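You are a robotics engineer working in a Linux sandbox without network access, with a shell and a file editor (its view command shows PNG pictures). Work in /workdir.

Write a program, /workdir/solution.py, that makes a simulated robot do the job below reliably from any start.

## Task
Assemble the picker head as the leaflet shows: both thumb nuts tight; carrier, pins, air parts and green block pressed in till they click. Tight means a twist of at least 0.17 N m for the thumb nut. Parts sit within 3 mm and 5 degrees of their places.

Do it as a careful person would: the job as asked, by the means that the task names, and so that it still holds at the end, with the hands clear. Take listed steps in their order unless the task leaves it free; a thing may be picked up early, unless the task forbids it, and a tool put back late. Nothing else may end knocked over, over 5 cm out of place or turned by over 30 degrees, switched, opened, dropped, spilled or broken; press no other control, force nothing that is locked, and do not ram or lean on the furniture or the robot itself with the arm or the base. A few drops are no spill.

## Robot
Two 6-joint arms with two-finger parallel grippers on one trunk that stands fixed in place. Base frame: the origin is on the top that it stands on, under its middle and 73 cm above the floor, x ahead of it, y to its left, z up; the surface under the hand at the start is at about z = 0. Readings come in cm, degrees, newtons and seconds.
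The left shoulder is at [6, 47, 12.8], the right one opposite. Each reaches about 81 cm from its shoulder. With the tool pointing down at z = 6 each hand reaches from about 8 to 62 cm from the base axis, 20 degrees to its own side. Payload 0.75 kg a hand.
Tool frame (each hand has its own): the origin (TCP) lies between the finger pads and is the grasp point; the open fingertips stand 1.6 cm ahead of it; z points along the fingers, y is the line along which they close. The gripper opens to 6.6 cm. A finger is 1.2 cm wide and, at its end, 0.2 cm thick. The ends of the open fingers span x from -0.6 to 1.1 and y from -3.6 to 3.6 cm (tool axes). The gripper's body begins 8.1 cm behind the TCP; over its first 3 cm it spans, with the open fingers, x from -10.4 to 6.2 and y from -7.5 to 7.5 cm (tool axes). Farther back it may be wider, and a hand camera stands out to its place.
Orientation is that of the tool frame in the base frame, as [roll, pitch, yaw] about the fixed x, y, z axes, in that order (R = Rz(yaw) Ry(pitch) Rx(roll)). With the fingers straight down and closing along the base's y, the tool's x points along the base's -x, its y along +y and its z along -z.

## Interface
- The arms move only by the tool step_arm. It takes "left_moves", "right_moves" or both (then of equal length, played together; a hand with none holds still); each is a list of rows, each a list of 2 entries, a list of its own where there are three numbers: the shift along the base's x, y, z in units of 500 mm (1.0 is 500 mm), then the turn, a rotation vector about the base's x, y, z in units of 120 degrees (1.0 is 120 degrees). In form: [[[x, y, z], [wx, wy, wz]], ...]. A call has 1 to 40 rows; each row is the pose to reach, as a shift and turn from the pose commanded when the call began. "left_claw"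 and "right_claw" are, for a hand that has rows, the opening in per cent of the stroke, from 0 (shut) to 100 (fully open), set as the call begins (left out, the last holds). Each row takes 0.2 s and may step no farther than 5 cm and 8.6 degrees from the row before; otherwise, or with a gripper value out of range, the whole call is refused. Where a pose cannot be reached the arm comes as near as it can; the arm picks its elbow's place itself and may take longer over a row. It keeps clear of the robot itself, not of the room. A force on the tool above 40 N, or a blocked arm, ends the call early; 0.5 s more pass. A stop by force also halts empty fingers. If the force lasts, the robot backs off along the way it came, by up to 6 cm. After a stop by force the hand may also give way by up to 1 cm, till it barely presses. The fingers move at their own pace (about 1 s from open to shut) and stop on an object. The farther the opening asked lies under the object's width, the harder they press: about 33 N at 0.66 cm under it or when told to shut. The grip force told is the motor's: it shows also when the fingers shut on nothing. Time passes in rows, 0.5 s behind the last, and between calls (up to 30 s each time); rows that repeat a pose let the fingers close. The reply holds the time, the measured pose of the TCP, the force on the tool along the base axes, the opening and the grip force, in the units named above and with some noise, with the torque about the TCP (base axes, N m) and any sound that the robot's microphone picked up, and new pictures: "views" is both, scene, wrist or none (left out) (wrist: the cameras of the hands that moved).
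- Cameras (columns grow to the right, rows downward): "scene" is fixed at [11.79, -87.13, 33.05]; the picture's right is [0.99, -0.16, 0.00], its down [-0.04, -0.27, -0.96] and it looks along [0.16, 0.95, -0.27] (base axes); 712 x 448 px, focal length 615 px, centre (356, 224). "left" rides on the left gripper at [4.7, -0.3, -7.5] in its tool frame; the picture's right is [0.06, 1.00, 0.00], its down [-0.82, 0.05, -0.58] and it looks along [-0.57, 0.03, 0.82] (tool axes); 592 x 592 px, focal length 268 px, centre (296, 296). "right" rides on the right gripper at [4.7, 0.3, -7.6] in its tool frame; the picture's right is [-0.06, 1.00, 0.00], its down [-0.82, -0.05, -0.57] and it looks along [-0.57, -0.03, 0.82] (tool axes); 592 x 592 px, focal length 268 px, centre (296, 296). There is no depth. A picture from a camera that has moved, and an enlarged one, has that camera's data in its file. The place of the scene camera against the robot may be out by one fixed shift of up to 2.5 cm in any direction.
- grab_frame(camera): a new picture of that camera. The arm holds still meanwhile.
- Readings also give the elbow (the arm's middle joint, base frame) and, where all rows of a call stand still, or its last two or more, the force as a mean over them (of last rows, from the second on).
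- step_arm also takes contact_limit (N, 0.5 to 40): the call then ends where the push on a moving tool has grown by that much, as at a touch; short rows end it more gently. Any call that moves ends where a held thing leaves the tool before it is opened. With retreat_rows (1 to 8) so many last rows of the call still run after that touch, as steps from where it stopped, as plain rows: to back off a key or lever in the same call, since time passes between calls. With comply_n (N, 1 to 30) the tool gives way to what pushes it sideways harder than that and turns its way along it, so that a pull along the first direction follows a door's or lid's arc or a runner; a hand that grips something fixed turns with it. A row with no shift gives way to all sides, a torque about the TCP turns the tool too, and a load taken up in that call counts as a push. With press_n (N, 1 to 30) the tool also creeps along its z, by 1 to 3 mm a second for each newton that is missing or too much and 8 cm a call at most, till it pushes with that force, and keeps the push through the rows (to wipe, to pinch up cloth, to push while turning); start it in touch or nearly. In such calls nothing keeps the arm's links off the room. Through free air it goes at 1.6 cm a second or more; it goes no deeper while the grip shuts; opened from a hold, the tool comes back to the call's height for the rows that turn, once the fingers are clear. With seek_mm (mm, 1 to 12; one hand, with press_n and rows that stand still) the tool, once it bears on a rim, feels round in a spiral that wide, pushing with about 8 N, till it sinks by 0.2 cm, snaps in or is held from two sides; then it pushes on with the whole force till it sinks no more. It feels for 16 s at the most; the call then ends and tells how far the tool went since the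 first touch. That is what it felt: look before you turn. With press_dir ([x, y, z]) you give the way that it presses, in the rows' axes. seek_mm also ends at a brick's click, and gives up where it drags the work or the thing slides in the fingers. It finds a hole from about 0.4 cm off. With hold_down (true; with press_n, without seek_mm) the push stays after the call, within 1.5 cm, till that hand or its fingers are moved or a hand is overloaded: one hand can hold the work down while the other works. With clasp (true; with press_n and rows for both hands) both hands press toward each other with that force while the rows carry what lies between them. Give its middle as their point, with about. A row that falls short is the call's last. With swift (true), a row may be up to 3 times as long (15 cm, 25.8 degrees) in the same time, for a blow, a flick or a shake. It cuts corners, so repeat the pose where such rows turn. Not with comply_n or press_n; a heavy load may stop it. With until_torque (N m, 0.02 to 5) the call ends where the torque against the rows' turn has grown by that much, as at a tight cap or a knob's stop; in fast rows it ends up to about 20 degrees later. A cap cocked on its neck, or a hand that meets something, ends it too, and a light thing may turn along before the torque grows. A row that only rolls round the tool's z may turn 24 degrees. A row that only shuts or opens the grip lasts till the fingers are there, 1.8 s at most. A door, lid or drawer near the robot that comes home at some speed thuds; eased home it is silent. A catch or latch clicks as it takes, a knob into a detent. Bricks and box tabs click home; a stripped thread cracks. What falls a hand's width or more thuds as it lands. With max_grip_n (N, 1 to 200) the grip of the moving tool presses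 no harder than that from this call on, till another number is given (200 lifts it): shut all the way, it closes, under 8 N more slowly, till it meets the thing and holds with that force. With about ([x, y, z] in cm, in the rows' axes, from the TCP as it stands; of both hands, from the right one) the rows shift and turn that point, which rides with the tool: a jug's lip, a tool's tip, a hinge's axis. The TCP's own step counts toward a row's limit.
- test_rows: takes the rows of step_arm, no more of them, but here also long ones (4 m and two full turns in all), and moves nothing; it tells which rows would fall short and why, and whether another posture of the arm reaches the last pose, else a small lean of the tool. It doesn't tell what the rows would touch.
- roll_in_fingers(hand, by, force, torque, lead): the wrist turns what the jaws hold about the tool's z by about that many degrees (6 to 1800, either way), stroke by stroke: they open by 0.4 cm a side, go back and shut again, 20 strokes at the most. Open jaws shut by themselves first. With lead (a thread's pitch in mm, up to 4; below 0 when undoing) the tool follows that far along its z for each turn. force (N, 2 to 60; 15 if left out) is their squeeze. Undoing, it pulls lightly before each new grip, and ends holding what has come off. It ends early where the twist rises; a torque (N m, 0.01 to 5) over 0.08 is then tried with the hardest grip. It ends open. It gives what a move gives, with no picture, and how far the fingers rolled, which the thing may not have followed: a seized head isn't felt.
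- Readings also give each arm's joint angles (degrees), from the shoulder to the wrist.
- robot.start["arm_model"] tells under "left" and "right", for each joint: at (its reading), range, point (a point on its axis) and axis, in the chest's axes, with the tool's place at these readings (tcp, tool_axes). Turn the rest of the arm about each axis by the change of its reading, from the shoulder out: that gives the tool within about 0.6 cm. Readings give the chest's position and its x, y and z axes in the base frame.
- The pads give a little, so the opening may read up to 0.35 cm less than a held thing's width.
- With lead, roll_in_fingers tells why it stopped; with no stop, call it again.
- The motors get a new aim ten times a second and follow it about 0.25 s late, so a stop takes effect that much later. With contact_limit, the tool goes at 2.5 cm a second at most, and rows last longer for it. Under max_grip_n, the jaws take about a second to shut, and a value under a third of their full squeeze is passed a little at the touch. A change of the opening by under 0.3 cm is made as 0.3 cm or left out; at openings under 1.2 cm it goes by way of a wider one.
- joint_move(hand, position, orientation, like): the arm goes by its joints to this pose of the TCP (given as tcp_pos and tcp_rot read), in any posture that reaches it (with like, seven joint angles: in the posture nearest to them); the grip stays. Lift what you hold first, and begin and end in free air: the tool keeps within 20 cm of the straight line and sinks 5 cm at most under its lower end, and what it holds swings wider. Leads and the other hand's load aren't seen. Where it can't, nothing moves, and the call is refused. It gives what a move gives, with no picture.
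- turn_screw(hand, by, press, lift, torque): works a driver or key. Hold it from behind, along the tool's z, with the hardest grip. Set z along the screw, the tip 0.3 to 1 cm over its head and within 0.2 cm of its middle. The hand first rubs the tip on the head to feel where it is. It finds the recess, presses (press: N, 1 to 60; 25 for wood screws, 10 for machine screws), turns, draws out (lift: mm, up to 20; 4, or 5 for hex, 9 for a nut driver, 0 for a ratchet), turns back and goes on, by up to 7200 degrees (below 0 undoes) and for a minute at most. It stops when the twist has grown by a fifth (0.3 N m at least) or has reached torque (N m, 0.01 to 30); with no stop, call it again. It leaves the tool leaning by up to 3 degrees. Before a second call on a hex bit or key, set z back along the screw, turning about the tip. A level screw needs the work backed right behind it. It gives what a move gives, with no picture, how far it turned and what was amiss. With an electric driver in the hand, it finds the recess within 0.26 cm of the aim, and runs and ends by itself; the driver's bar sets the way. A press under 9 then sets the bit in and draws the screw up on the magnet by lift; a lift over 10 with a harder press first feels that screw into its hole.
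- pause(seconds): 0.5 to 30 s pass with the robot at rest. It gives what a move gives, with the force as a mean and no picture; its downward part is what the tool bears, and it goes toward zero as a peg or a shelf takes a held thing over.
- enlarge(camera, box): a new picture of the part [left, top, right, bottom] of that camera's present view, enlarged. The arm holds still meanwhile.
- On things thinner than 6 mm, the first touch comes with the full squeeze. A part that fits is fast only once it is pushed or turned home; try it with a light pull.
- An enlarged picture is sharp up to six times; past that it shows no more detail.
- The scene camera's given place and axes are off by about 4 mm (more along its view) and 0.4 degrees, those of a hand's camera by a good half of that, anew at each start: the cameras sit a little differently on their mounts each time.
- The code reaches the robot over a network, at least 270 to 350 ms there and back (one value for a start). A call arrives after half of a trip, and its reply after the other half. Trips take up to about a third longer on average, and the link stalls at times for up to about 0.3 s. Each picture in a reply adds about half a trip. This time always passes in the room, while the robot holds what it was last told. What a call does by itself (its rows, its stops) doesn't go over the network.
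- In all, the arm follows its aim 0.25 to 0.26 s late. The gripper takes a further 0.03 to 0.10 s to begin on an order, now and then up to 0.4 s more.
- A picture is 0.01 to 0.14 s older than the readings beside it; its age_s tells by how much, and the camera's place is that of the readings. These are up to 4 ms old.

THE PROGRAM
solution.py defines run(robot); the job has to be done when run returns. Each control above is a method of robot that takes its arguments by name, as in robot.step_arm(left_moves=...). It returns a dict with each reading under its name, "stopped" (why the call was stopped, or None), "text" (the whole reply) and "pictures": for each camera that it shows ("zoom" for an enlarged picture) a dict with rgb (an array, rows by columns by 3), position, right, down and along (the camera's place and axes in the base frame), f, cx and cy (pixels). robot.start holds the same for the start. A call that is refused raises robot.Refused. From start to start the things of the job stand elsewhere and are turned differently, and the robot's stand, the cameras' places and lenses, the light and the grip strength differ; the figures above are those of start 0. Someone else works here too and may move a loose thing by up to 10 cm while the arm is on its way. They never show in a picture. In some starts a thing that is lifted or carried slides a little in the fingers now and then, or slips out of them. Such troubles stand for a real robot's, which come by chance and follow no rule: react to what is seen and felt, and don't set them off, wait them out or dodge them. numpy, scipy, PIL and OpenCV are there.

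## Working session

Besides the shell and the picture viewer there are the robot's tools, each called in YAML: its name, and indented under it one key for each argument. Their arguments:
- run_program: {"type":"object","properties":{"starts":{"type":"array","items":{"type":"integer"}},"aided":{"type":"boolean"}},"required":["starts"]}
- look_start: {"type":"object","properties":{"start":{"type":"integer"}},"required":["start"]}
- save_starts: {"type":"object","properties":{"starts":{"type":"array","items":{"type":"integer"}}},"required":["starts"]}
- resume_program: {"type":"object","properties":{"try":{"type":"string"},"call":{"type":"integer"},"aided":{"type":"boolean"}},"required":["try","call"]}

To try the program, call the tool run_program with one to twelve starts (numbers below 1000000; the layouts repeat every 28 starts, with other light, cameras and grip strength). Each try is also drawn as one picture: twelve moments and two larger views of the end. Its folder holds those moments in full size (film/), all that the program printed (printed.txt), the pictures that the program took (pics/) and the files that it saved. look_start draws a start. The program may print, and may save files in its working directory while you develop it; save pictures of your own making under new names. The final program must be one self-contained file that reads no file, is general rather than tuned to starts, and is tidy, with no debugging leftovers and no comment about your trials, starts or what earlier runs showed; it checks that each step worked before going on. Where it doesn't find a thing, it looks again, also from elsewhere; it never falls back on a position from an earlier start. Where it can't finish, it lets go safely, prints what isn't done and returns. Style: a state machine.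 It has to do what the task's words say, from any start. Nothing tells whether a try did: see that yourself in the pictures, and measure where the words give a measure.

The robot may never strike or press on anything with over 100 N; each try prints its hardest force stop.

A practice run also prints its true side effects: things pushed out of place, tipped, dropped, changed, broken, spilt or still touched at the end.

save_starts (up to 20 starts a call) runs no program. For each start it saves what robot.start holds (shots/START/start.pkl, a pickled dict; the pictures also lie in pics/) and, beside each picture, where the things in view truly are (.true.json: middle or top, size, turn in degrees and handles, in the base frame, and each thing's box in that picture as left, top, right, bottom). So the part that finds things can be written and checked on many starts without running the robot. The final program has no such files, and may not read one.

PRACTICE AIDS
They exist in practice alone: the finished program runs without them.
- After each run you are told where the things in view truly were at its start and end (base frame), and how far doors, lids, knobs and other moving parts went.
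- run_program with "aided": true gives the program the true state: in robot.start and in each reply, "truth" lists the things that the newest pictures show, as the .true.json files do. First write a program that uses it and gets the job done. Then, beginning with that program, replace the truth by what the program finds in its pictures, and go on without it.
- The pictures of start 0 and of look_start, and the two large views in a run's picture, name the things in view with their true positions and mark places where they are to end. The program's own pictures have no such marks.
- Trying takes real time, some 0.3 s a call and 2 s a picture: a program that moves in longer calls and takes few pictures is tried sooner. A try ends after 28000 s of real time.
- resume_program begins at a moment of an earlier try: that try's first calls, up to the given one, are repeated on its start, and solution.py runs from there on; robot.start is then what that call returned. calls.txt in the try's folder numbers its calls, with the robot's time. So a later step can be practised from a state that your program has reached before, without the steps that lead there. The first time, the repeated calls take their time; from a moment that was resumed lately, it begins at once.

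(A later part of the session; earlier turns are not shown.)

```bash
cd /workdir; cat src/c_models.py src/d_arm.py
```

```text
# ----------------------------------------------------------------------------
# Drawings of the fixture, the parts and the gripper. The bench frame has its
# origin on the table under the flange's middle; a part's origin is its middle.
# ----------------------------------------------------------------------------

MAT_TOP, FLANGE_TOP, STUD_TOP = 0.8, 2.6, 10.1
MAT_MIDDLE, MAT_SIZE = np.array([-3.5, 0.0]), np.array([26.8, 61.8])
STUD_Y = 4.5
PORT = (-3.6, 7.8)
POCKET = (2.6, 8.2)
PIN_SPACING = 1.25
RACK_TOP, SPACER_TOP = 2.17, 1.6
PIN_HOLES = [(6.0, y) for y in (-17.0, -20.0, -23.0, -26.0)]
SPACERS = [(5.3, 21.5), (-3.1, 21.5)]

# The levels that a part may rest on, from the topmost on: middle, size and height.
LEVELS = np.array([(*at, 1.0, 1.0, 1.0) for at in PIN_HOLES] + [(*at, 4.0, 12.0, SPACER_TOP) for at in SPACERS] + [
    (6.0, -21.5, 2.6, 12.4, RACK_TOP), (-2.0, -21.5, 4.0, 13.15, RACK_TOP), (0, 0, 11.14, 19.92, FLANGE_TOP),
    (*MAT_MIDDLE, *MAT_SIZE, MAT_TOP + 0.03), (0, 0, np.inf, np.inf, 0)])
FINGERTIP = np.array([0.33, 0.0, 1.6])


def flange_shape():
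    s = Shape(0.25).block(11.14, 19.92, MAT_TOP + 0.05, FLANGE_TOP, 0.45)
    for side, colour in ((1, BLUE), (-1, WARM)):
        stud = [(FLANGE_TOP, 0.3), (STUD_TOP - 0.1, 0.3), (STUD_TOP, 0.2)]
        s.lathe(stud, at=(0, side * STUD_Y), sides=16, creases=[2])
        port = (PORT[0], side * PORT[1])
        s.mark(circle(1.3), FLANGE_TOP, port, weight=2).mark(circle(0.915), FLANGE_TOP, port, weight=2)
        s.mark(circle(0.54), FLANGE_TOP, port, weight=2).cap(circle(1.1, 12) + port, FLANGE_TOP, [1], colour)
    s.hole(oblong(3.1, 2.5, 0.1), oblong(3.4, 2.8, 0.25), FLANGE_TOP, 0.15, POCKET, weight=2)
    return s.hole(oblong(2.66, 1.06, 0.1), oblong(2.9, 1.3, 0.22), FLANGE_TOP, 0.12, (POCKET[0], -POCKET[1]), weight=2)


def bench_shape():
    s = flange_shape().block(*MAT_SIZE, 0, MAT_TOP + 0.03, 0.4, at=MAT_MIDDLE)
    s.mark(oblong(25.95, 61.0, 0.4), MAT_TOP + 0.05, MAT_MIDDLE)
    s.block(4.0, 13.15, MAT_TOP + 0.05, 2.17, 0.25, at=(-2.0, -21.5))
    s.mark(circle(0.48), 2.17, (-2.0, -16.5)).mark(circle(0.48), 2.17, (-2.0, -21.0))
    s.mark(oblong(3.0, 1.28, 0.1), 2.17, (-2.0, -26.0))
    return s.block(2.6, 12.4, MAT_TOP + 0.05, 2.17, 0.25, at=(6.0, -21.5))


def leaflet_shape():
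    """The board that the leaflet leans on; its origin is under the middle of its lower edge."""
    s, face = Shape(0.6), unit((-0.87, 0, 0.49))
    corners = np.array([(0, -21.1, 0.55), (0, 21.1, 0.55), (14.85, 21.1, 26.7), (14.85, -21.1, 26.7)])
    for a, b in zip(corners, np.roll(corners, -1, 0)):
        s.line(a, b, face, face)
    s.solids.append(Solid.around([(x, y, z) for x, z in ((-0.3, 0), (14.9, 26.8), (18, 0)) for y in (-21.2, 21.2)]))
    return s


def column(x, y, radius, height):
    return Solid.around([(x + u, y + v, z) for u, v in circle(radius, 12) for z in (0, height)])


def air_part_foot(hex_colour):
    s = Shape(0.08).lathe([(0, 0.27), (0.13, 0.395), (0.92, 0.395)], sides=24, colour=WARM, creases=[0])
    return s.lathe([(0.92, 0.79), (1.6, 0.79)], sides=6, colour=hex_colour)


def fitting_shape():
    s = air_part_foot(GREY).lathe([(1.6, 0.68), (3.19, 0.68)], colour=BLUE, creases=[])
    s.lathe([(3.19, 0.73), (3.46, 0.73), (3.5, 0.69)], colour=BLUE, creases=[0, 2])
    return s.mark(circle(0.35), 3.5).cap(circle(0.55, 8), 3.5, [1], BLUE)


def silencer_shape():
    s = air_part_foot(WARM).lathe([(1.6, 0.645), (3.22, 0.645), (3.6, 0.415)], colour=WARM, creases=[2])
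    return s.cap(circle(0.3, 8), 3.6, [1], WARM)


def terminal_shape():
    s = Shape(0.1).block(2.6, 1.0, 0, 0.9, 0.15, (0.12, 0), colour=GREEN, creases=[1])
    s.block(3.0, 1.5, 0.9, 3.05, 0.2, (0, 0.08), colour=GREEN, creases=[0, 1])
    return s.cap(oblong(2.6, 1.1, 0.3), 3.05, [1], GREEN)


def reader_shape():
    s = Shape(0.12).block(3.0, 2.4, 0, 3.1, 0.2, (0.16, 0), colour=DARK)
    s.block(3.0, 2.4, 3.1, 5.05, 0.2, (0, 0.1), colour=WARM, creases=[1]).cap(oblong(2.5, 2.0, 0.4), 5.05, [1], WARM)
    return s.lathe([(5.05, 0.74), (5.2, 0.74)]).mark(circle(0.5), 5.2)


def spring_shape():
    s = Shape(0.1).lathe([(0, 1.02), (0.12, 1.135), (2.08, 1.135), (2.2, 1.02)], colour=RED, creases=[])
    s.mark(circle(0.85), 2.08, weight=0.5).mark(circle(0.85), 0.12, up=-1, weight=0.5)
    return s.cap(circle(0.98), 2.2, [1], RED).cap(circle(0.98), 0, [1], RED, -1)


def piston_shape():
    s = Shape(0.1).lathe([(0, 1.03), (0.16, 1.19), (0.6, 1.19), (0.89, 1.19), (1.35, 1.19)], colour=WARM,
                         creases=[0, 2, 3, 4])
    s.cap(circle(0.9, 24), 1.35, [1], WARM).cap(circle(0.7, 12), 0, [1], WARM, -1)
    return s.lathe([(1.35, 0.6), (5.27, 0.6), (5.4, 0.47)], colour=GREY, creases=[0, 2])


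def nut_shape():
    s = Shape(0.1).lathe([(0, 0.6), (0.5, 0.6)], colour=WARM).lathe([(0.5, 1.235), (1.6, 1.235)], colour=WARM)
    s.bore(0.32, 1.6, 0.06).bore(0.32, 0, 0.06, up=-1)
    return s.cap(circle(1, 12), 1.6, [0.6, 1], WARM).cap(circle(1, 12), 0.5, [0.8, 1], WARM, -1)


def carrier_shape():
    s = Shape(0.12).lathe([(0, 1.0), (0.9, 1.0)]).block(4.4, 4.4, 0.9, 2.3, 0.65, colour=GREY)
    for x in (1, -1):
        for y in (1, -1):
            s.bore(0.31, 2.3, 0.1, at=(x * PIN_SPACING, y * PIN_SPACING), weight=2)
    return s.bore(0.6, 0, 0.1, up=-1).cap(circle(1, 8), 2.3, [0.4, 1], GREY)


def pin_shape():
    s = Shape(0.06).lathe([(0, 0.2), (0.1, 0.3), (0.9, 0.3)], sides=16, creases=[])
    s.lathe([(0.9, 0.55), (2.42, 0.55)], sides=24, colour=DARK)
    return s.lathe([(2.42, 0.15), (4.07, 0.15), (4.5, 0.05)], sides=16, creases=[])


def stack_shape(height, colour, top_bore=0.0, bottom_bore=0.0):
    """A part that goes over both studs."""
    s = Shape(0.2).block(5.2, 11.6, 0, height, 0.33, colour=colour)
    for z, up, bore in ((height, 1, top_bore), (0, -1, bottom_bore)):
        for side in (1, -1):
            s.bore(0.37, z, 0.07, at=(0, side * STUD_Y), up=up, weight=2)
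        if bore:
            s.bore(bore, z, 0.08, up=up, weight=2)
        s.cap(oblong(4.4, 10.0, 1.5), z, [0.7, 1], colour, up)
    return s


def finger_slabs(opening):
    """Both fingers, each as a wedge and its root: arrays of 2 x 2 x 2 corners."""
    wedge = [[[(x, y, z) for x in xs] for y in ys]
             for xs, ys, z in (((-0.16, 0.82), (-0.02, 0.18), 1.6), ((-2.23, 1.88), (0.56, 2.85), -4.0))]
    root = [[[(x, y, z) for x in (-2.5, 2.5)] for y in (0.55, 3.3)] for z in (-3.5, -8.1)]
    return [(np.array(slab) + (0, opening / 2, 0)) * (1, side, 1) for side in (1, -1) for slab in (wedge, root)]


def finger_solids(opening):
    return [Solid.around(slab.reshape(-1, 3)) for slab in finger_slabs(opening)]


def slab_points(slab, spacing, layers=None):
    """Points on the surface of a slab of 2 x 2 x 2 corners, layer by layer."""
    points = []
    for share in np.linspace(0, 1, int(norm(slab[1, 0, 0] - slab[0, 0, 0]) / spacing) + 2) if layers is None else layers:
        (a, b), (c, d) = slab[0] + share * (slab[1] - slab[0])
        us, vs = (np.linspace(0, 1, int(norm(e - a) / spacing) + 2) for e in (b, c))
        points += [a + u * (b - a) + v * (c - a) for u in us for v in vs
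                   if share in (0, 1) or u in (0, 1) or v in (0, 1)]
    return np.array(points)


@functools.lru_cache(maxsize=None)
def hand_points(opening):
    """Points on the gripper's surface, each with the room that it should be given."""
    slabs = finger_slabs(opening)
    points = [slab_points(wedge, 0.5, (0, 0.06, 0.13, 0.2, 0.28, 0.37)) for wedge in slabs[::2]]
    points += [slab_points(wedge, 0.9, (0.48, 0.6, 0.73, 0.86, 0.99)) for wedge in slabs[::2]]
    points += [slab_points(root, 1.3) for root in slabs[1::2]]
    for xs, ys, zs in (((-2.0, 2.0), (-7.5, 7.5), (-8.1, -10.5)), ((2.0, 6.2), (-0.9, 0.9), (-7.5, -11.0)),
                       ((-3.5, 3.5), (-3.5, 3.5), (-10.5, -24.0))):
        points.append(slab_points(np.array([[[(x, y, z) for x in xs] for y in ys] for z in zs]), 1.4))
    depth_camera = (((-10.4, -8.2), (-12.0, -10.2)), ((-6.8, -10.6), (-8.4, -12.6)))
    points.append(slab_points(np.array([[[(x, y, z) for x, z in ends] for y in (-2.1, 2.1)] for ends in depth_camera]), 1.4))
    points = np.vstack(points)
    return points, np.interp(-points[:, 2], (-1.6, 0, 4, 9), (0.03, 0.12, 0.4, 0.8))


def finger_outline(opening):
    """The fingers' edges as the hand's camera sees them."""
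    s = Shape(0.08)
    far_tip, near_tip = np.array([-0.157, -0.02, 1.608]), np.array([0.816, -0.02, 1.608])
    lines = ((far_tip, np.array([-1.86, 0.463, -3.0])), (far_tip, near_tip),
             (near_tip + (0, 0.2, 0), np.array([0.816 + 0.48, 1.385, -0.93])))
    for side in (1, -1):
        for ends in lines:
            a, b = ((end + (0, opening / 2, 0)) * (1, side, 1) for end in ends)
            s.line(a + 0.04 * (b - a), b - 0.1 * (b - a), -EZ, -EZ, weight=1 if ends is not lines[1] else 3)
    return s

# ----------------------------------------------------------------------------
# An arm: its kinematics, their calibration against the bench, and its moves.
# ----------------------------------------------------------------------------

UPPER_ARM, ELBOW_BEND, FOREARM, HAND = math.hypot(5.95, 30.0), math.atan2(5.95, 30.0), 30.0, 19.98
LINKS = (((0, 0, 0), EZ), ((0, 0, 0), EY), ((5.95, 0, 30), EY), ((0, 0, 20), EZ), ((0, 0, 10), EY), ((0, 0, HAND), EZ))
LOWEST = np.radians([-170, -100, 18, -165, 4, -170])
HIGHEST = np.radians([170, 68, 173, 165, 122, 170])
STIFFNESS = np.degrees([1.6, 2.07, 3.15, 0.55, 1.2, 0.14])
LOAD_SHARE, LINK_WEIGHT = 0.53, 2.4
REST = 3
LEAST_STEP = np.radians([0.04, 0.06, 0.06, 0.1, 0.08, 0.2])
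STROKE = 6.6


def forward(q):
    """The tool's pose from the shoulder, and a point and the direction of each joint's axis."""
    p, r, points, axes = np.zeros(3), np.eye(3), [], []
    for angle, (link, axis) in zip(q, LINKS):
        p = p + r @ link
        r = r @ rot(axis * angle)
        points.append(p)
        axes.append(r @ axis)
    return pose(p, r), np.array(points), np.array(axes)


def inverse(t):
    """Joint angles for tool poses from the shoulder, with the wrist bent downward; NaN where out of reach."""
    wrist = t[..., :3, 3] - HAND * t[..., :3, 2]
    level = np.hypot(wrist[..., 0], wrist[..., 1])
    cosine = (level ** 2 + wrist[..., 2] ** 2 - UPPER_ARM ** 2 - FOREARM ** 2) / (2 * UPPER_ARM * FOREARM)
    bend = np.where(np.abs(cosine) < 1, np.arccos(np.clip(cosine, -1, 1)), np.nan)
    waist = np.arctan2(wrist[..., 1], wrist[..., 0])
    lean = np.arctan2(level, wrist[..., 2]) - np.arctan2(FOREARM * np.sin(bend), UPPER_ARM + FOREARM * np.cos(bend))
    c1, s1, c2, s2 = (f(a)[..., None] for a in (waist, lean + bend) for f in (np.cos, np.sin))
    out = c1 * t[..., 0, :3] + s1 * t[..., 1, :3]
    x, y, z = c2 * out - s2 * t[..., 2, :3], c1 * t[..., 1, :3] - s1 * t[..., 0, :3], s2 * out + c2 * t[..., 2, :3]
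    return np.stack([waist, lean - ELBOW_BEND, bend + ELBOW_BEND, np.arctan2(y[..., 2], x[..., 2]),
                     np.arccos(np.clip(z[..., 2], -1, 1)), np.arctan2(z[..., 1], -z[..., 0])], -1)


def about(point, frame, centre):
    """Turns a twist about point, in the axes of frame, into the same twist about centre."""
    return np.block([[frame, skew(point - centre) @ frame], [np.zeros((3, 3)), frame]])


class Arm:
    """Joint angles q are as the motors read them; tool() and camera() are the true poses on the bench."""

    OFFSETS, MOUNT, BASE, DRIFT = slice(0, 6), slice(6, 12), slice(12, 18), slice(18, 24)

    def __init__(self, robot, hand):
        self.robot, self.hand = robot, hand
        self.side = 1 if hand == "left" else -1
        self.shoulder = pose((6.0, 47.0 * self.side, 12.8))
        self.stand = np.eye(4)
        self.state = np.zeros(24)
        self.covariance = block_diag(np.diag(np.radians([1.5, 2, 2, 3, 2, 2]) ** 2), spread(0.25, 0.25),
                                     spread((3, 3, 0.4), (0.3, 0.3, 3)), spread(0.05, 0.12))
        self.weight = 0.0
        self.q = np.zeros(6)
        self.take(robot.start)
        self.aim, self.aim_doubt = self.reading, 10.0
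        self.extra_lag = np.zeros((2, 6))
        self.claw = self.opening
        self.given_mount = inv(self.reading) @ View.given_pose(robot.start["pictures"][hand])

    # Readings and calibration

    def take(self, reply):
        """Takes over the readings of a reply."""
        hand = self.hand
        self.reading = pose(reply[hand + "_tcp_pos"],
                            Rotation.from_euler("xyz", reply[hand + "_tcp_rot"], degrees=True).as_matrix())
        told = np.radians(reply[hand + "_joint angles"])[[0, 1, 3, 4, 5, 6]]
        told[[0, 3, 5]] *= -self.side
        before, self.q = self.q, self.angles_at(self.reading, told)
        self.opening = reply[hand + "_opening"]
        self.force = np.array(reply.get(hand + "_mean force") or reply[hand + "_wrist_force"], float)
        self.torque = np.array(reply[hand + "_wrist_torque"], float)
        keep = math.exp(-norm((self.q - before) * (1, 1, 1, 0.5, 0.5, 0.3)) / 0.35)
        self.state[self.DRIFT] *= keep
        self.covariance[self.DRIFT] *= keep
        self.covariance[:, self.DRIFT] *= keep
        looseness = spread(0.05, 0.12)
        self.covariance[self.DRIFT, self.DRIFT] += (1 - keep ** 2) * looseness + 0.03 * looseness

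    def angles_at(self, reading, q):
        """Joint angles near q that give this reading of the tool's pose."""
        for _ in range(2):
            t, points, axes = forward(q)
            jacobian = np.r_[np.cross(axes, t[:3, 3] - points).T / 20, axes.T]
            miss = twist_between(self.shoulder @ t, reading) / (20, 20, 20, 1, 1, 1)
            q = q + np.linalg.solve(jacobian.T @ jacobian + 0.01 * np.eye(6), jacobian.T @ miss)
        return q

    def base(self):
        nominal = self.stand @ self.shoulder
        return twisted(nominal, self.state[self.BASE], nominal[:3, 3])

    def mount(self):
        return twisted(self.given_mount, self.state[self.MOUNT], self.given_mount[:3, 3])

    def tool(self, q=None):
        t = self.base() @ forward((self.q if q is None else q) + self.state[self.OFFSETS])[0]
        return twisted(t, self.state[self.DRIFT], t[:3, 3])

    def camera(self):
        return self.tool() @ self.mount()

    def sensitivity(self, centre):
        """How the camera shifts and turns about centre with each calibrated quantity."""
        base = self.base()
        t, points, axes = forward(self.q + self.state[self.OFFSETS])
        t, points, axes = base @ t, apply(base, points), axes @ base[:3, :3].T
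        return np.c_[np.r_[np.cross(axes, centre - points).T, axes.T],
                     about(apply(t, self.given_mount[:3, 3]), t[:3, :3], centre),
                     about(base[:3, 3], np.eye(3), centre), about(t[:3, 3], np.eye(3), centre)]

    def learn(self, sensitivity, change, information):
        """A Kalman step: a fit with this information has moved the camera by change from where it was expected."""
        link = self.covariance @ sensitivity.T
        expected = sensitivity @ link
        self.state += link @ np.linalg.solve(expected, change)
        self.covariance -= link @ information @ np.linalg.solve(np.eye(6) + expected @ information, link.T)
        self.covariance = (self.covariance + self.covariance.T) / 2

    def postures(self, t):
        """Joint angles that bring the tool to the true poses t, NaN where there are none."""
        t = np.array(t)
        t[..., :3, 3] -= self.state[self.DRIFT][:3]
        t[..., :3, :3] = rot(-self.state[self.DRIFT][3:]) @ t[..., :3, :3]
        q = inverse(inv(self.base()) @ t) - self.state[self.OFFSETS]
        return np.where(((q > LOWEST) & (q < HIGHEST)).all(-1, keepdims=True), q, np.nan)

    def posture(self, t):
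        q = self.postures(t)
        return q if np.isfinite(q).all() else None

    # Moves

    def call(self, name, **arguments):
        reply = getattr(self.robot, name)(**arguments)
        self.take(reply)
        return reply

    def friction(self, q):
        """How far each joint's aim must lead it to move it backward and forward."""
        lever = UPPER_ARM * math.sin(q[1] + ELBOW_BEND) + FOREARM * math.sin(q[1] + q[2])
        torques = np.array([[-0.23, -0.7 - 0.05 * lever, -1.55, -0.085, -0.31, -0.025],
                            [0.23, 0.37 + 0.027 * lever, 1.35, 0.085, 0.31, 0.025]])
        return torques / STIFFNESS + self.extra_lag

    def lag(self):
        """How far each joint's aim leads it now against its friction, by the force reading."""
        _, points, axes = forward(self.q)
        force = self.force + self.weight * EZ
        return -(axes * (np.cross(points[4] - points, force) / 100 + self.torque)).sum(1) / STIFFNESS

    def twist(self):
        """The torque that works against a clockwise turn of the tool."""
        return -self.torque @ self.reading[:3, 2]

    def giving(self, q, point=FINGERTIP):
        """How far each joint gives way to a newton that bears down on this point of the tool."""
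        t, points, axes = forward(q + self.state[self.OFFSETS])
        return LOAD_SHARE * (axes * np.cross(apply(t, point) - points, -EZ)).sum(1) / 100 / STIFFNESS

    def commanded(self, q, lead):
        """The commanded pose whose joints lead q by this much, once the arm's own weight has had its share."""
        t, points, axes = forward(q)
        for middle, joints in (((points[1] + points[2]) / 2, 2), ((points[2] + points[4]) / 2, 4),
                               (points[4] + 8 * t[:3, 2], 6)):
            torques = (axes * np.cross(middle - points, -EZ)).sum(1) * (np.arange(6) < joints)
            lead = lead - LINK_WEIGHT * torques / 100 / STIFFNESS
        q = q + lead
        q[2] = max(q[2], ELBOW_BEND + 0.06)
        return self.shoulder @ forward(q)[0]

    def find_aim(self, heading):
        """Corrects the record of the commanded pose, once the joints have moved freely this way and come to rest."""
        lag, limits = self.lag(), self.friction(self.q)
        middle = limits.mean(0)
        faint = np.array([1, 0, 0, 1, 0, 1], bool)
        lag = np.where(faint, np.where(heading != 0, middle, np.clip(lag, *limits)), lag)
        self.extra_lag += 0.4 * np.clip(lag - middle, -0.012, 0.012) * (heading == [[-1], [1]])
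        lag -= self.weight * self.giving(self.q)
        gain = self.aim_doubt / (self.aim_doubt + 1)
        self.aim, self.aim_doubt = blend(self.aim, self.commanded(self.q, lag), gain), gain

    def send(self, aims, **options):
        """Plays commanded poses as the rows of one call."""
        rows = [twist_between(self.aim, aim) for aim in aims]
        self.aim_doubt += 0.05 + norm(rows[-1] * (0.03, 0.03, 0.03, 1, 1, 1)) ** 2
        rows = [[(row[:3] / 50).tolist(), (np.degrees(row[3:]) / 120).tolist()] for row in rows]
        reply = self.call("step_arm", **{self.hand + "_moves": rows}, **options)
        self.aim = aims[-1]
        if reply["stopped"] or "press_n" in options:
            self.aim, self.aim_doubt = self.reading, 10.0
        return reply

    def aim_for(self, q, heading, extra=0.0):
        """The commanded pose that brings the joints to q, each turning its way against friction and the load."""
        low, high = self.friction(q)
        return self.commanded(q, (high + low) / 2 + heading * (high - low) / 2 - self.weight * self.giving(q) + extra)

    def play(self, aims, stride=4.9, **options):
        """Goes through commanded poses, in as many rows and calls as that takes."""
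        rows = [self.aim]
        for aim in aims:
            step = twist_between(rows[-1], aim)
            count = math.ceil(max(norm(step[:3]) / stride, math.degrees(norm(step[3:])) / 8.4, 1e-3))
            rows += [blend(rows[-1], aim, (k + 1) / count) for k in range(count)]
        for first in range(1, len(rows), 40):
            reply = self.send(rows[first:first + 40], **options)
            if reply["stopped"]:
                break
        return reply

    def follow(self, path, pace=3.5, free=True, **options):
        """Moves through joint angles. Each joint's aim runs ahead of it by as much as its friction holds it back.

        In free air that lead is taken off at the end, or the joints would creep on.
        """
        aims, q, before = [], self.q, self.q
        for goal in path:
            heading = np.sign(goal - q) * (np.abs(goal - q) > LEAST_STEP)
            q = np.where(heading != 0, goal, q)
            aims.append(self.aim_for(q, heading))
        aims += aims[-1:] * REST + [self.aim_for(q, np.zeros(6))] * free
        reply = self.play(aims, min(1.35 * pace + 1, 4.9), **options)
        if free and not reply["stopped"]:
            self.find_aim(heading * (np.abs(self.q - before) > np.radians(0.2)))
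        return reply

    def push(self, point, force, sink=0.15):
        """Pushes straight down at a point, leading each joint so that the tool keeps its place and lean."""
        lower = self.posture(lifted(self.tool(), -sink))
        heading = np.clip((lower - self.q) / np.abs(lower - self.q).max() * 10, -1, 1)
        lead = force * self.giving(self.q, apply(inv(self.tool()), point))
        return self.play([self.aim_for(lower, heading, lead)] * 3, 0.8)

    def relax(self):
        """Takes all push off the tool where it stands."""
        return self.play([self.aim_for(self.q, np.zeros(6))] * 2, 1.5)

    def line(self, target, pace=3.5):
        """Joint angles along the straight line to a true pose, or None if it leaves the arm's reach."""
        start = self.tool()
        step = twist_between(start, target)
        count = math.ceil(max(norm(step[:3]) / pace, math.degrees(norm(step[3:])) / 6, 1e-3))
        path = [self.q]
        for k in range(count):
            path.append(self.posture(blend(start, target, (k + 1) / count)))
            if path[-1] is None or np.abs(path[-1] - path[-2]).max() > 1.0:
                return None
        return path[1:]

    def grip(self, opening, rows=1, **options):
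        self.claw = opening
        return self.send([self.aim] * rows, **{self.hand + "_claw": float(np.clip(100 * opening / STROKE, 0, 100))},
                         **options)

    # Pictures

    def view(self, picture):
        into_camera = inv(self.mount())
        return View(picture, self.camera(), [s.moved(into_camera) for s in finger_solids(self.opening)])

    def shoot(self):
        return self.view(self.robot.grab_frame(camera=self.hand)["pictures"][self.hand])

    def zoom(self, whole, point, size):
        """An enlarged view, size cm wide, round a point in the whole view."""
        half = np.clip(size / 2 * whole.f / max(apply(inv(whole.pose), point)[2], 3), 50, 250)
        middle = np.clip(whole.project(point), half, whole.size - half)
        box = [int(v) for v in (*(middle - half), *(middle - half + int(2 * half)))]
        return self.view(self.robot.enlarge(camera=self.hand, box=box)["pictures"]["zoom"])
```

```bash
cd /workdir; cat src/e_world.py src/f_find.py
```

```text
# ----------------------------------------------------------------------------
# What the robot knows of its bench, and how it looks at it.
# ----------------------------------------------------------------------------

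class Trouble(Exception):
    """A step has not worked."""


class Kind:
    """A kind of part.

    fold: how many turns about its axis are alike (0: all); flips: whether both ends are alike.
    rests: its directions that point up when it is laid down; falls: others that may be found pointing up.
    holds: where it is gripped, as closing direction, width, height over its foot and the fingertips' reach past that.
    """

    def __init__(self, name, shape, hue, fold, rests, falls, holds, flips=False, rolls=(0,), weight=0.0):
        self.name, self.shape, self.hue, self.fold, self.flips = name, shape.centred(), hue, fold, flips
        self.rolls, self.weight = rolls, weight
        self.rests, self.ups, self.holds = [unit(up) for up in rests], [unit(up) for up in rests + falls], holds
        self.corners = np.vstack([s.corners for s in shape.solids])
        self.height, self.radius = np.ptp(self.corners[:, 2]), np.linalg.norm(self.corners, axis=1).max()
        edges = shape.edges[:, :3]
        self.points = edges[np.unique(np.rint(edges / 0.4), axis=0, return_index=True)[1]]

    def rolling(self, t):
        """The covariance of its pose t that comes from its being round."""
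        return block_diag(np.zeros((3, 3)), np.outer(t[:3, 2], t[:3, 2]) * (0 if self.fold else 0.1))

    def twins(self):
        """The turns that leave it as it is."""
        turns = [turn(EZ, a) for a in range(0, 360, 360 // (self.fold or 24))]
        return np.array([pose(r=r @ flip) for r in turns for flip in (np.eye(3), turn(EX, 180))[:1 + self.flips]])

    def yaws(self, up, step):
        """The headings that differ when it lies with this direction up."""
        if abs(up[2]) > 0.9:
            return np.arange(0, 360 / self.fold, step) if self.fold else [0]
        return np.arange(0, 180 if self.flips else 360, step)


FITTING = Kind("air fitting", fitting_shape(), BLUE, 0, [EY], [EZ, -EZ], [(EX, 1.4, 2.55, 0.35)], rolls=(0, 20, 40))
SILENCER = Kind("air silencer", silencer_shape(), WARM, 0, [EY], [EZ], [(EX, 1.3, 2.5, 0.35)], rolls=(0, 20, 40))
TERMINAL = Kind("green block", terminal_shape(), GREEN, 2, [EY, EX], [EZ, -EZ],
                [(EX, 3.0, 2.0, 0.4), (EY, 1.5, 2.0, 0.5)])
READER = Kind("code reader", reader_shape(), WARM, 2, [EZ, EY, EX], [-EZ], [(EX, 3.0, 3.4, 0.7), (EY, 2.4, 3.4, 0.8)])
INSULATOR = Kind("insulating plate", stack_shape(0.8, RED), RED, 2, [EZ], [], [(EX, 5.2, 0.4, 0.6)], True,
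                 weight=0.5)
CYLINDER = Kind("cylinder block", stack_shape(4.6, GREY, 1.24), GREY, 2, [EZ], [], [(EX, 5.2, 3.0, 1.1)], weight=5.0)
SPRING = Kind("spring", spring_shape(), RED, 0, [EZ], [EY], [(EX, 2.27, 1.55, 0.5)], True)
PISTON = Kind("piston", piston_shape(), WARM, 0, [EZ], [(0, 1, -0.15)], [(EX, 1.2, 4.0, 0.4)], weight=0.6)
END_PLATE = Kind("end plate", stack_shape(0.8, DARK, 0.7, 0.7), DARK, 2, [EZ], [], [(EX, 5.2, 0.4, 0.6)], True,
                 weight=1.0)
NUT = Kind("thumb nut", nut_shape(), WARM, 0, [EZ, EY], [-EZ], [(EX, 2.47, 1.05, 0.8)])
CARRIER = Kind("pin carrier", carrier_shape(), GREY, 4, [EZ, EY], [-EZ], [(EX, 4.4, 1.6, 0.65)])
PIN = Kind("pin", pin_shape(), DARK, 0, [EY], [EZ], [(EX, 1.1, 1.7, 0.45)])


class Part:
    """One part: where it was last seen, the views that showed it there, and whether it is mounted."""

    def __init__(self, kind, t, views=()):
        self.kind, self.views, self.mounted = kind, list(views), False
        self.put(t)

    def put(self, t):
        self.pose = t
        self.solids = [s.moved(t) for s in self.kind.shape.solids]


class World:
    def __init__(self, robot):
        self.arms = [Arm(robot, "left"), Arm(robot, "right")]
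        self.flange, self.bench, self.leaflet = flange_shape(), bench_shape(), leaflet_shape()
        self.parts = []
        self.furniture = {}

    def solids(self, but=()):
        return [s for part in self.parts if part not in but for s in part.solids]

    def floor(self, points):
        """The height of the bench under each point."""
        over = (np.abs(points[:, None, :2] - LEVELS[:, :2]) < LEVELS[:, 2:4] / 2).all(-1)
        return LEVELS[over.argmax(1), 4]

    def lowered(self, kind, t):
        """The pose t, shifted up or down till the part touches the bench."""
        points = apply(t, kind.points)
        return shifted(t, EZ * (self.floor(points) - points[:, 2]).max())

    def settled(self, kind, t):
        """The pose t, tipped over the bench's steps till the part's middle lies lowest."""
        axes, t = np.c_[circle(1, 8), np.zeros(8)], self.lowered(kind, t)
        for degrees in (8, 8, 8, 8, 4, 4, 4, 2, 2, 1):
            trials = [self.lowered(kind, pose(t[:3, 3], turn(axis, degrees) @ t[:3, :3])) for axis in axes]
            t = min([t] + trials, key=lambda u: u[2, 3] + 0.004 * (u is not t))
        return t

    def room(self, points, wanted=0.0, but=(), far=2.5):
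        """The least gap between the points and anything else, beyond the gap that each point wants."""
        solids = self.bench.solids + list(self.furniture.values()) + self.solids(but)
        wanted = np.broadcast_to(wanted, len(points))
        least = min(far, (points[:, 2] - wanted).min())
        bounds = np.array([s.bounds for s in solids]) + [[-far - 1], [far + 1]]
        for k in np.flatnonzero(((bounds[:, 0] < points.max(0)) & (bounds[:, 1] > points.min(0))).all(1)):
            near = ((points > bounds[k, 0]) & (points < bounds[k, 1])).all(1)
            if near.any():
                least = min(least, (solids[k].gap(points[near]) - wanted[near]).min())
        return least

    def hand_room(self, tool, opening, but=()):
        points, wanted = hand_points(round(opening * 5) / 5)
        return self.room(apply(tool, points), wanted, but)

    # Where the hands and their cameras are

    def find_bench(self, arm):
        """Looks for the flange in the arm's present view and anchors the bench frame on it."""
        view = arm.shoot()
        middles = view.on_level([(u, v) for u in (120, 296, 472) for v in (60, 200, 340)], 0)
        for yaws in ((-8, 0, 8), range(16, 352, 8)):
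            matches = [match_on_level(self.flange, pose(p, turn(EZ, yaw)), [view], 12, 0.4, grain=0.4)
                       for p in middles for yaw in yaws]
            fits = [fit_shape(self.bench, t, [view], spread(1.5, 4), blur=(6, 5, 4, 3, 2, 1.5))
                    for _, t in sorted(matches, key=lambda m: -m[0])[:3]]
            best = max(fits, key=lambda f: f.score)
            if best.score > 0.4:
                stand = inv(pose(best.pose[:3, 3] * (1, 1, 0), turn(EZ, heading_of(best.pose)))) @ arm.stand
                for each in self.arms:
                    each.stand = stand
                    self.furniture[each.hand] = column(*each.base()[:2, 3], 10, 22)
                self.furniture["mast"] = column(*stand[:2, 3], 5.5, 70)
                self.furniture["leaflet"] = Solid.around([(x, y, z) for x, z in ((11, 0), (26, 27), (35, 0))
                                                          for y in (-32, 32)])
                self.furniture["cloth"] = Solid.box((-16, 1), (-58, -36), (0, 4.5))
                return True
        return False

    def calibrate_mount(self, arm):
        """Finds how the camera sits on the hand from the edges of the fingers."""
        whole = arm.shoot()
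        views = [whole, arm.zoom(whole, apply(arm.tool(), FINGERTIP), arm.opening + 3)]
        sensitivity = np.zeros((6, len(arm.state)))
        sensitivity[:, arm.MOUNT] = about(arm.given_mount[:3, 3], np.eye(3), np.zeros(3))
        for view in views:
            view.pose, view.blinds = arm.mount(), []
        prior = sensitivity @ arm.covariance @ sensitivity.T
        fingers = finger_outline(arm.opening)
        fit = fit_shape(fingers, np.eye(4), views[:1], prior, blur=(8, 6, 4, 3, 2))
        fit = fit_shape(fingers, fit.pose, views, prior, blur=(3, 2, 1.5), prior=np.eye(4))
        if fit.score > 0.4:
            arm.learn(sensitivity, twist_between(np.eye(4), inv(fit.pose)), fit.information)
        return fit

    def localise(self, arm, views, centre, hidden=()):
        """Corrects the arm's calibration, and so the poses of views from one place, by the bench in them."""
        whole, blockers = views[0], self.solids() + list(hidden)
        sensitivity = arm.sensitivity(centre)
        prior = sensitivity @ arm.covariance @ sensitivity.T
        per_cm = whole.f / norm(centre - whole.pose[:3, 3])
        doubt = per_cm * math.sqrt(np.trace(prior[:3, :3]) + 50 * np.trace(prior[3:, 3:]))
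        starts = [np.eye(4)]
        if doubt > 4:
            starts += self._slid_benches(whole, centre, doubt, blockers)
        blur = [b for b in (8, 6, 4, 3, 2) if b < doubt + 2] + [1.5]
        fits = [fit_shape(self.bench, t, [whole], prior, blockers, blur, np.eye(4), centre, 250) for t in starts]
        fit = max(fits, key=lambda f: f.score)
        blur = (3, 2, 1.4) if len(views) > 1 else (1.2,)
        fit = fit_shape(self.bench, fit.pose, views, prior, blockers, blur, np.eye(4), centre)
        if fit.score > 0.3 and fit.count > 15:
            back = inv(fit.pose)
            arm.learn(sensitivity, np.r_[apply(back, centre) - centre, rotvec(back)], fit.information)
            for view in views:
                view.pose = arm.camera()
        return fit

    def _slid_benches(self, view, centre, doubt, blockers):
        """Poses of the bench, rolled and slid across the picture, that match its edges best."""
        eye, found = view.pose[:3, 3], []
        for roll in (-6, -3, 0, 3, 6) if doubt > 10 else (0,):
            t = twisted(np.eye(4), np.r_[0, 0, 0, unit(centre - eye) * math.radians(roll)], eye)
            reach = int(min(1.2 * doubt + 3, 40))
            score, slide = best_slide(slide_scores(self.bench, t, view, reach, 2, 0, blockers, 200), 2, 2 * reach)
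            shift = view.pose[:3, :2] @ slide * apply(inv(view.pose), centre)[2] / view.f
            found.append((score, shifted(t, shift)))
        return [t for _, t in sorted(found, key=lambda m: -m[0])[:2]]

    def look(self, arm, point, size=None, hidden=()):
        """A whole view and, with size, an enlarged one round point, both placed by the bench."""
        views = [arm.shoot()]
        if size:
            views.append(arm.zoom(views[0], point, size))
        self.localise(arm, views, point, hidden)
        return views

# ----------------------------------------------------------------------------
# Finding parts in views.
# ----------------------------------------------------------------------------

def quality(kind, fit, views, blockers):
    """How well a fitted part agrees with the views, in its edges and its colours, from 0 to 1."""
    inside, outside = colour_match(kind.shape, fit.pose, views, kind.hue, blockers)
    return (0.7 * fit.score + 0.3 * inside - 0.3 * outside) * min(1.0, fit.count / 15)


def climb(world, kind, match, views, blockers, grain):
    """Turns a matched pose step by step, for as long as it matches better."""
    for size in np.array([0.5, 0.25]) / kind.radius:
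        for _ in range(3):
            t = match[1]
            trials = [world.lowered(kind, twisted(t, np.r_[0, 0, 0, sign * size * axis], t[:3, 3]))
                      for axis in t[:3, :3].T[:3 if kind.fold else 2] for sign in (1, -1)]
            best = max((match_on_level(kind.shape, u, views, 0.5, 0.25, blockers, grain) for u in trials),
                       key=lambda m: m[0])
            if best[0] < match[0] + 0.005:
                break
            match = best
    return match


def resting_matches(world, kind, views, point, radius, blockers, grain):
    """The best match of each way that a part may lie within radius of a point, best first."""
    step = min(30, 60 / kind.radius)
    matches = []
    for up in kind.ups:
        for yaw in kind.yaws(up, step):
            t = world.lowered(kind, pose(point, turn(EZ, yaw) @ swing(up, EZ)))
            matches.append(match_on_level(kind.shape, t, views, radius, 0.25, blockers, grain))
    return sorted(matches, key=lambda m: -m[0])


def fit_resting(world, kind, t, views, blockers):
    """Fits a part that rests on the bench, starting from pose t. Gives its quality and pose."""
    per_cm = max(v.f / norm(v.pose[:3, 3] - t[:3, 3]) for v in views)
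    for blur in ((0.2, 0.12), (0.1, 0.07), (0.05, 0.04)):
        covariance = spread((0.4, 0.4, 0.06), 5) + kind.rolling(t)
        fit = fit_shape(kind.shape, t, views, covariance, blockers, np.maximum(np.array(blur) * per_cm, 1.2),
                        world.lowered(kind, t), most=250)
        t = fit.pose
    return quality(kind, fit, views, blockers), t


def recognise(world, kind, views, point, radius, guesses=(), but=()):
    """The quality and pose of the best part of this kind that lies within radius of a point."""
    blockers = world.bench.solids + world.solids(but)
    grain = max(0.1, radius / 25, 1.2 * min(norm(v.pose[:3, 3] - point) / v.f for v in views))
    matches = resting_matches(world, kind, views, point, radius, blockers, grain)
    chosen = []
    for match in matches:
        if len(chosen) < 3 and match[0] > 0.7 * matches[0][0] and all(differ(kind, match[1], m[1]) for m in chosen):
            chosen.append(match)
    starts = list(guesses)
    for match in chosen:
        tipped = world.settled(kind, match[1])
        if differ(kind, tipped, match[1], 0.1, 4):
            starts.append(match_on_level(kind.shape, tipped, views, 0.6, 0.25, blockers, grain)[1])
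        starts.append(climb(world, kind, match, views, blockers, grain)[1])
    return max((fit_resting(world, kind, t, views, blockers) for t in starts), key=lambda f: f[0], default=(0, None))


def nearest_twin(kind, t, like):
    """Of the poses that are the same as t for this kind of part, the one turned most like another pose."""
    twins = t @ kind.twins()
    best = twins[np.argmax(np.einsum("nij,ij->n", twins[:, :3, :3], like[:3, :3]))]
    return best if kind.fold else pose(best[:3, 3], swing(like[:3, 2], best[:3, 2]) @ like[:3, :3])


def differ(kind, a, b, cm=1.0, degrees=35):
    change = twist_between(a, nearest_twin(kind, b, a))
    return norm(change[:3]) > cm or math.degrees(norm(change[3:])) > degrees


def fit_held(arm, kind, in_hand, views, blockers):
    """The quality and the pose in the tool's frame of a held part, which may have slid or swung between the pads."""
    tool = arm.tool()
    frame = block_diag(tool[:3, :3], tool[:3, :3])
    per_cm = views[-1].f / norm(views[-1].pose[:3, 3] - tool[:3, 3])

    def fitted(start, looseness):
        covariance = frame @ spread((looseness, 0.04, looseness), (1.5, 40 * looseness, 1.5)) @ frame.T
        t = tool @ start
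        grip = t[:3, 3] + t[:3, 2] * ((apply(tool, FINGERTIP / 2) - t[:3, 3]) @ t[:3, 2])
        blur = np.maximum(np.array([0.12, 0.08, 0.05, 0.03]) * per_cm, 1.3)
        fit = max((fit_shape(kind.shape, t @ pose(r=turn(EZ, roll)), views, covariance + kind.rolling(t), blockers, blur,
                             centre=grip) for roll in kind.rolls), key=lambda f: f.score)
        return quality(kind, fit, views, blockers), inv(tool) @ fit.pose

    trials = []
    for degrees in (-30, -20, -10, 0, 10, 20, 30):
        for depth in (-0.5, 0, 0.5, 1.0):
            t = tool @ twisted(in_hand, np.r_[0, 0, depth, 0, math.radians(degrees), 0], FINGERTIP / 2)
            score, slide = best_slide(slide_scores(kind.shape, t, views[-1], 14, 4, 0.25, blockers), 4, 60)
            trials.append((score - 0.0005 * abs(degrees) - 0.03 * abs(depth),
                           inv(tool) @ shifted(t, views[-1].pose[:3, 1] * slide[1] / per_cm)))
    kept = fitted(in_hand, 0.1)
    moved = max((fitted(t, 0.3) for _, t in sorted(trials, key=lambda m: -m[0])[:2]), key=lambda f: f[0])
    return moved if moved[0] > kept[0] + 0.04 else kept


def fit_seated(world, part, seat, views):
    """The quality and the pose of a part that should be in its seat, but may stand proud of it or lean."""
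    kind, home = part.kind, seat.pose
    sunk_in = [p for p in world.parts if p.kind is CYLINDER and kind in (SPRING, PISTON)]
    blockers = world.bench.solids + world.solids([part] + sunk_in)
    per_cm = max(v.f / norm(v.pose[:3, 3] - home[:3, 3]) for v in views)
    blur = np.maximum(np.array([0.15, 0.1, 0.06, 0.04]) * per_cm, 1.3)
    fits = []
    for height in np.arange(0, seat.entry + 0.3, max(0.35, seat.entry / 8)):
        for roll in kind.rolls:
            t = lifted(home, height) @ pose(r=turn(EZ, roll))
            foot = t[:3, 3] - EZ * kind.height / 2
            fit = fit_shape(kind.shape, t, views, spread((0.06, 0.06, 0.3), 4) + kind.rolling(t), blockers, blur,
                            centre=foot, most=250)
            fits.append((quality(kind, fit, views, blockers) - 0.03 * (height > 0), fit.pose))
    return max(fits, key=lambda f: f[0])
```

```bash
cd /workdir; cat src/g_plan.py
```

```text
# ----------------------------------------------------------------------------
# Planning: paths, viewpoints, and the grips that take a part to its place.
# ----------------------------------------------------------------------------

HOVER = 5.5
SIGHT = unit((-0.16, 0, 0.99))


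def strain(q):
    """How awkward joint angles are: small in the middle of their range, infinite where there are none."""
    q = np.degrees(q)
    excess = np.stack([(52 - q[..., 2]) / 20, (28 - q[..., 4]) / 12, (q[..., 4] - 110) / 7, (q[..., 1] - 58) / 6,
                       (np.abs(q[..., 3]) - 110) / 30, (np.abs(q[..., 5]) - 150) / 12, (q[..., 2] - 155) / 10])
    return np.nan_to_num((np.maximum(excess, 0) ** 2).sum(0), nan=np.inf)


def tool_down(yaw, tilt=0.0):
    """The tool's axes; a positive tilt, about the closing direction, takes the camera's side down."""
    return turn(EZ, yaw) @ np.diag([-1.0, 1, -1]) @ turn(EY, -tilt)


def lifted(tools, height):
    tools = np.array(tools)
    tools[..., 2, 3] += height
    return tools


def joint_path(arm, stops):
    path = []
    for a, b in zip(stops, stops[1:]):
        count = math.ceil(max(np.abs(b - a).max() / 0.11, norm((arm.tool(a) - arm.tool(b))[:3, 3]) / 3.5, 1e-3))
        path += [a + (b - a) * (k + 1) / count for k in range(count)]
    return path


def raised(arm, tool, height):
    """Joint angles with the tool at this height at least, drawn toward the shoulder where the arm is too short."""
    inward = unit((arm.base() - tool)[:3, 3] * (1, 1, 0))
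    for pull in range(20):
        q = arm.posture(shifted(tool, EZ * max(height - tool[2, 3], 0) + inward * pull))
        if q is not None and (q[2] > 0.55 or not pull):
            return [q]
    return []


def clear_path(world, arm, goal, held=None, in_hand=None):
    """Joint angles from here to goal along which the hand, and the part that it holds, touch nothing; or None."""
    def room(q):
        tool = arm.tool(q)
        least = world.hand_room(tool, arm.opening, [held])
        return min(least, world.room(apply(tool @ in_hand, held.kind.points), 0.8, [held])) if held else least

    enough = min(1.5, room(arm.q) - 0.15, room(goal) - 0.15)
    home = arm.posture(arm.stand @ pose((28, 16 * arm.side, 22), tool_down(-60 * arm.side)))
    for middle in ([], [home]):
        for height in (0, 9, 12, 15, 18, 22):
            stops = [arm.q, *raised(arm, arm.tool(), height), *middle, *raised(arm, arm.tool(goal), height), goal]
            path = joint_path(arm, stops)
            halves = [(a + b) / 2 for a, b in zip(path, path[1:])]
            if all(room(q) >= enough for q in path[::-1] + halves):
                return path
    return None


def viewpoints(world, arms, point, distance, avoid=(), slant=15):
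    """Arms and tool poses from which the camera sees a point, best first.

    The line of sight leans about slant degrees from upright, and away from the directions in avoid.
    """
    axes = np.array([tool_down(yaw, tilt) for yaw in range(0, 360, 15) for tilt in range(-50, 41, 10)])
    options = []
    for arm in arms:
        tools = np.tile(np.eye(4), (len(axes), 1, 1))
        tools[:, :3, :3], tools[:, :3, 3] = axes, point - axes @ (arm.mount()[:3, 3] + distance * SIGHT)
        q, sight = arm.postures(tools), axes @ SIGHT
        costs = strain(q) + 0.25 * np.nan_to_num(np.abs(q - arm.q).max(1))
        costs += ((np.degrees(np.arccos(-sight[:, 2])) - slant) / 25) ** 2
        for direction in avoid:
            costs += 2 * ramp(sight @ direction, 0.8, 0.98)
        options += [(cost, arm, tool) for cost, tool in zip(costs, tools) if cost < 8]
    for _, arm, tool in sorted(options, key=lambda option: option[0]):
        eye = apply(tool, arm.mount()[:3, 3])
        blockers = world.bench.solids + list(world.furniture.values())
        blockers += [s for s in world.solids() if norm(s.centre - point) > 2.5]
        if (tool[2, 3] > 7 and world.hand_room(tool, STROKE) > 1.5
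                and not any(s.hides((point + 0.3 * EZ)[None], eye, 0.1)[0] for s in blockers if s.gap(point) > 0.3)):
            yield arm, tool


@functools.lru_cache(maxsize=None)
def grips_of(kind):
    """The tool's poses in a part's frame that hold it, one of each set of twins, and the widths held."""
    grips, widths = [], []
    for closing, width, height, reach in kind.holds:
        for angle in (0, 4, 8, *np.arange(15, 181, 7.5), 38, 41, 49, 52):
            ahead = turn(closing, angle) @ -EZ
            for y in (closing, -closing):
                axes = np.array([cross(y, ahead), y, ahead]).T
                tip = FINGERTIP * (kind is not NUT, 1, 1)
                grip = pose(EZ * (height - kind.height / 2) + reach * ahead - axes @ tip, axes)
                points = apply(grip, hand_points(width)[0])
                if min(s.gap(points).min() for s in kind.shape.solids) > -0.13:
                    grips.append(grip)
                    widths.append(width)
    return np.array(grips), np.array(widths)


def screw_stroke(arm, seat):
    """The tool's poses, 6 degrees apart, along the longest clockwise stroke that the arm can give a nut at its seat."""
    best = (-np.inf, None)
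    _, _, height, reach = NUT.holds[0]
    for tilt in (0, -5, 5, -9, 9, -13, 13):
        axes = tool_down(0, tilt)
        grip = pose(EZ * (height - NUT.height / 2) + axes @ EZ * (reach - FINGERTIP[2]), axes)
        tools = np.array([seat @ pose(r=turn(EZ, -yaw)) @ grip for yaw in range(0, 540, 6)])
        q = arm.postures(lifted(tools, 0.7))
        good = (strain(q[1:]) < 2) & (np.abs(np.diff(q, axis=0)).max(1) < 0.2)
        for first in range(60):
            count = int(np.cumprod(good[first:first + 27]).sum())
            merit = count - 0.3 * abs(tilt) - np.nan_to_num(abs(q[first + count // 2, 5]))
            if count >= 10 and merit > best[0]:
                best = merit, tools[first:first + count + 1]
    if best[1] is None:
        raise Trouble("the arm cannot turn it")
    return best[1]


def levelled(kind, t):
    """The pose of a round part, rolled so that its x lies level."""
    if kind.fold or abs(t[2, 2]) > 0.995:
        return t
    x = unit(cross(EZ, t[:3, 2]))
    return pose(t[:3, 3], np.array([x, cross(t[:3, 2], x), t[:3, 2]]).T)


class Leg:
    """One carry: the arm, the tool's poses where it takes the part and leaves it, and the part's pose there."""

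    def __init__(self, arm, pick, opening, width, place, end, final):
        self.arm, self.pick, self.opening, self.width = arm, pick, opening, width
        self.place, self.end, self.final = place, end, final


class Planner:
    """Finds the cheapest chain of carries from where a part lies to its seat, setting it down on the way if need be.

    A station is a pose of the part: 0 is where it lies, 1 its seat, the others are free spots. An option is a grip by
    one arm at one station; options with the same key hold the part alike. Room is checked only for chosen options.
    """

    def __init__(self, world, part, seat, set_down_cost, banned=()):
        self.world, self.part, self.seat, self.banned = world, part, seat, banned
        self.set_down_cost = set_down_cost
        self.grips, self.widths = grips_of(part.kind)
        self.stations, self.tools = [], np.zeros((0, 4, 4))
        self.station, self.key, self.cost = np.zeros(0, int), np.zeros(0, int), np.zeros(0)
        self.openings = {}
        self._add([levelled(part.kind, part.pose)], HOVER, 42)
        self._add([lifted(seat.pose, seat.drop)], seat.entry - seat.drop + 1.0, 3)
        at_seat = self.station == 1
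        tilt = np.degrees(np.arccos(np.clip(-self.tools[at_seat, 2, 2], -1, 1)))
        self.cost[at_seat] += (tilt / seat.tilt) ** 2

    def _add(self, poses, hover, skew_limit):
        """Adds stations that differ from the first one by a shift and a turn about the upright."""
        tools = poses[0] @ self.part.kind.twins()[:, None] @ self.grips
        grips = np.broadcast_to(np.arange(len(self.grips)), tools.shape[:2])
        usable = (tools[..., 2, 2] < -0.45) & (np.abs(tools[..., 2, 1]) < math.sin(math.radians(skew_limit)))
        tools, grips = tools[usable], grips[usable]
        points, wanted = hand_points(3.0)
        usable = (tools[:, 2, :3] @ points.T + tools[:, 2, 3:] - wanted).min(1) > -0.35
        tools, grips = tools[usable], grips[usable]
        costs = (np.arccos(np.clip(-tools[:, 2, 2], -1, 1)) / 1.0) ** 2 + (tools[:, 2, 1] / 0.35) ** 2
        tools = (np.array(poses) @ inv(poses[0]))[:, None] @ tools
        stations = len(self.stations) + np.arange(len(poses))
        self.stations += poses
        for index, arm in enumerate(self.world.arms):
            over = arm.postures(lifted(tools, hover))
            total = costs + 0.5 * (strain(arm.postures(tools)) + strain(over))
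            if not stations[0]:
                total += 0.2 * np.minimum(np.nan_to_num(np.abs(over - arm.q).max(-1)), 1)
            rows, columns = np.nonzero(total < 9)
            self.tools = np.r_[self.tools, tools[rows, columns]]
            self.station = np.r_[self.station, stations[rows]]
            self.key = np.r_[self.key, 2 * grips[columns] + index]
            self.cost = np.r_[self.cost, total[rows, columns]]

    def _add_spots(self):
        kind, world = self.part.kind, self.world
        ring = np.vstack([circle(r, 12) for r in np.arange(0.5, kind.radius + 1, 0.7)])
        spots = []
        for x in (-13.0, -10.0, -21.0, -25.0):
            for y in np.arange(-27.0, 28, 3):
                floors = world.floor(ring + (x, y))
                room = world.room(np.c_[ring + (x, y), floors + 1.2], 0, [self.part], 6)
                if np.ptp(floors) < 0.1 and room > 1.1:
                    near = min([norm(s.bounds.mean(0)[:2] - (x, y)) - s.radius for s in world.solids([self.part])] + [8])
                    spots.append((near + 2 * (floors[0] > 0), np.array([x, y, floors[0]])))
        chosen = []
        for _, spot in sorted(spots, key=lambda s: -s[0]):
            if len(chosen) < 8 and all(norm(spot - other) > 6.5 for other in chosen):
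                chosen.append(spot)
        for up in kind.rests:
            axes = swing(up, EZ)
            height = -(kind.corners @ axes[2]).min()
            poses = [pose(spot + EZ * height, turn(EZ, yaw) @ axes) for spot in chosen for yaw in kind.yaws(up, 20)]
            if poses:
                self._add(poses, HOVER, 3)

    def _check(self, option):
        """Adds to an option's cost what its lack of room is worth, and chooses how wide the fingers open there."""
        tool, station, arm = self.tools[option], self.station[option], self.world.arms[self.key[option] % 2]
        width, choices = self.widths[self.key[option] // 2], []
        for margin, cost in ((0.7, 0),) if station == 1 else ((1.5, 0), (0.8, 0.5)):
            opening = min(width + margin, STROKE)
            room = self.world.hand_room(tool, opening, [self.part])
            choices.append((cost + (max(0.12 - room, 0) / 0.15) ** 2 if room > -0.5 else np.inf, opening))
        cost, self.openings[option] = min(choices)
        for hand, other in self.banned:
            cost += 4 * (hand == arm.hand and norm(twist_between(tool, other) * (0.5, 0.5, 0.5, 4, 4, 4)) < 1)
        self.cost[option] += cost

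    def _cheapest(self):
        """The cost and the options of the cheapest chain."""
        def least(index, values, size):
            table = np.full(size, np.inf)
            np.minimum.at(table, index, values)
            return table

        taking = [np.where(self.station == 0, self.cost, np.inf)]
        leaving = []
        for _ in range(4 if len(self.stations) > 2 else 1):
            leaving.append(self.cost + least(self.key, taking[-1], 2 * len(self.grips))[self.key])
            lying = least(self.station, leaving[-1], len(self.stations))[self.station]
            taking.append(np.where(self.station > 1, lying + self.set_down_cost + self.cost, np.inf))
        totals = [np.where(self.station == 1, costs, np.inf).min(initial=np.inf) for costs in leaving]
        chain, station = [], 1
        if np.isfinite(min(totals)):
            for leg in range(int(np.argmin(totals)), -1, -1):
                leave = np.where(self.station == station, leaving[leg], np.inf).argmin()
                take = np.where(self.key == self.key[leave], taking[leg], np.inf).argmin()
                chain, station = [take, leave] + chain, self.station[take]
        return min(totals), chain

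    def _solve(self):
        while True:
            total, chain = self._cheapest()
            unchecked = [option for option in chain if option not in self.openings]
            if not unchecked:
                return total, chain
            for option in set(unchecked):
                self._check(option)

    def first_leg(self):
        total, chain = self._solve()
        if total > self.set_down_cost + 1:
            self._add_spots()
            total, chain = self._solve()
        if not chain:
            return None
        take, leave = chain[:2]
        self.total, self.chain = total, chain
        return Leg(self.world.arms[self.key[take] % 2], self.tools[take], self.openings[take],
                   self.widths[self.key[take] // 2], self.tools[leave], self.stations[self.station[leave]],
                   len(chain) == 2)
```

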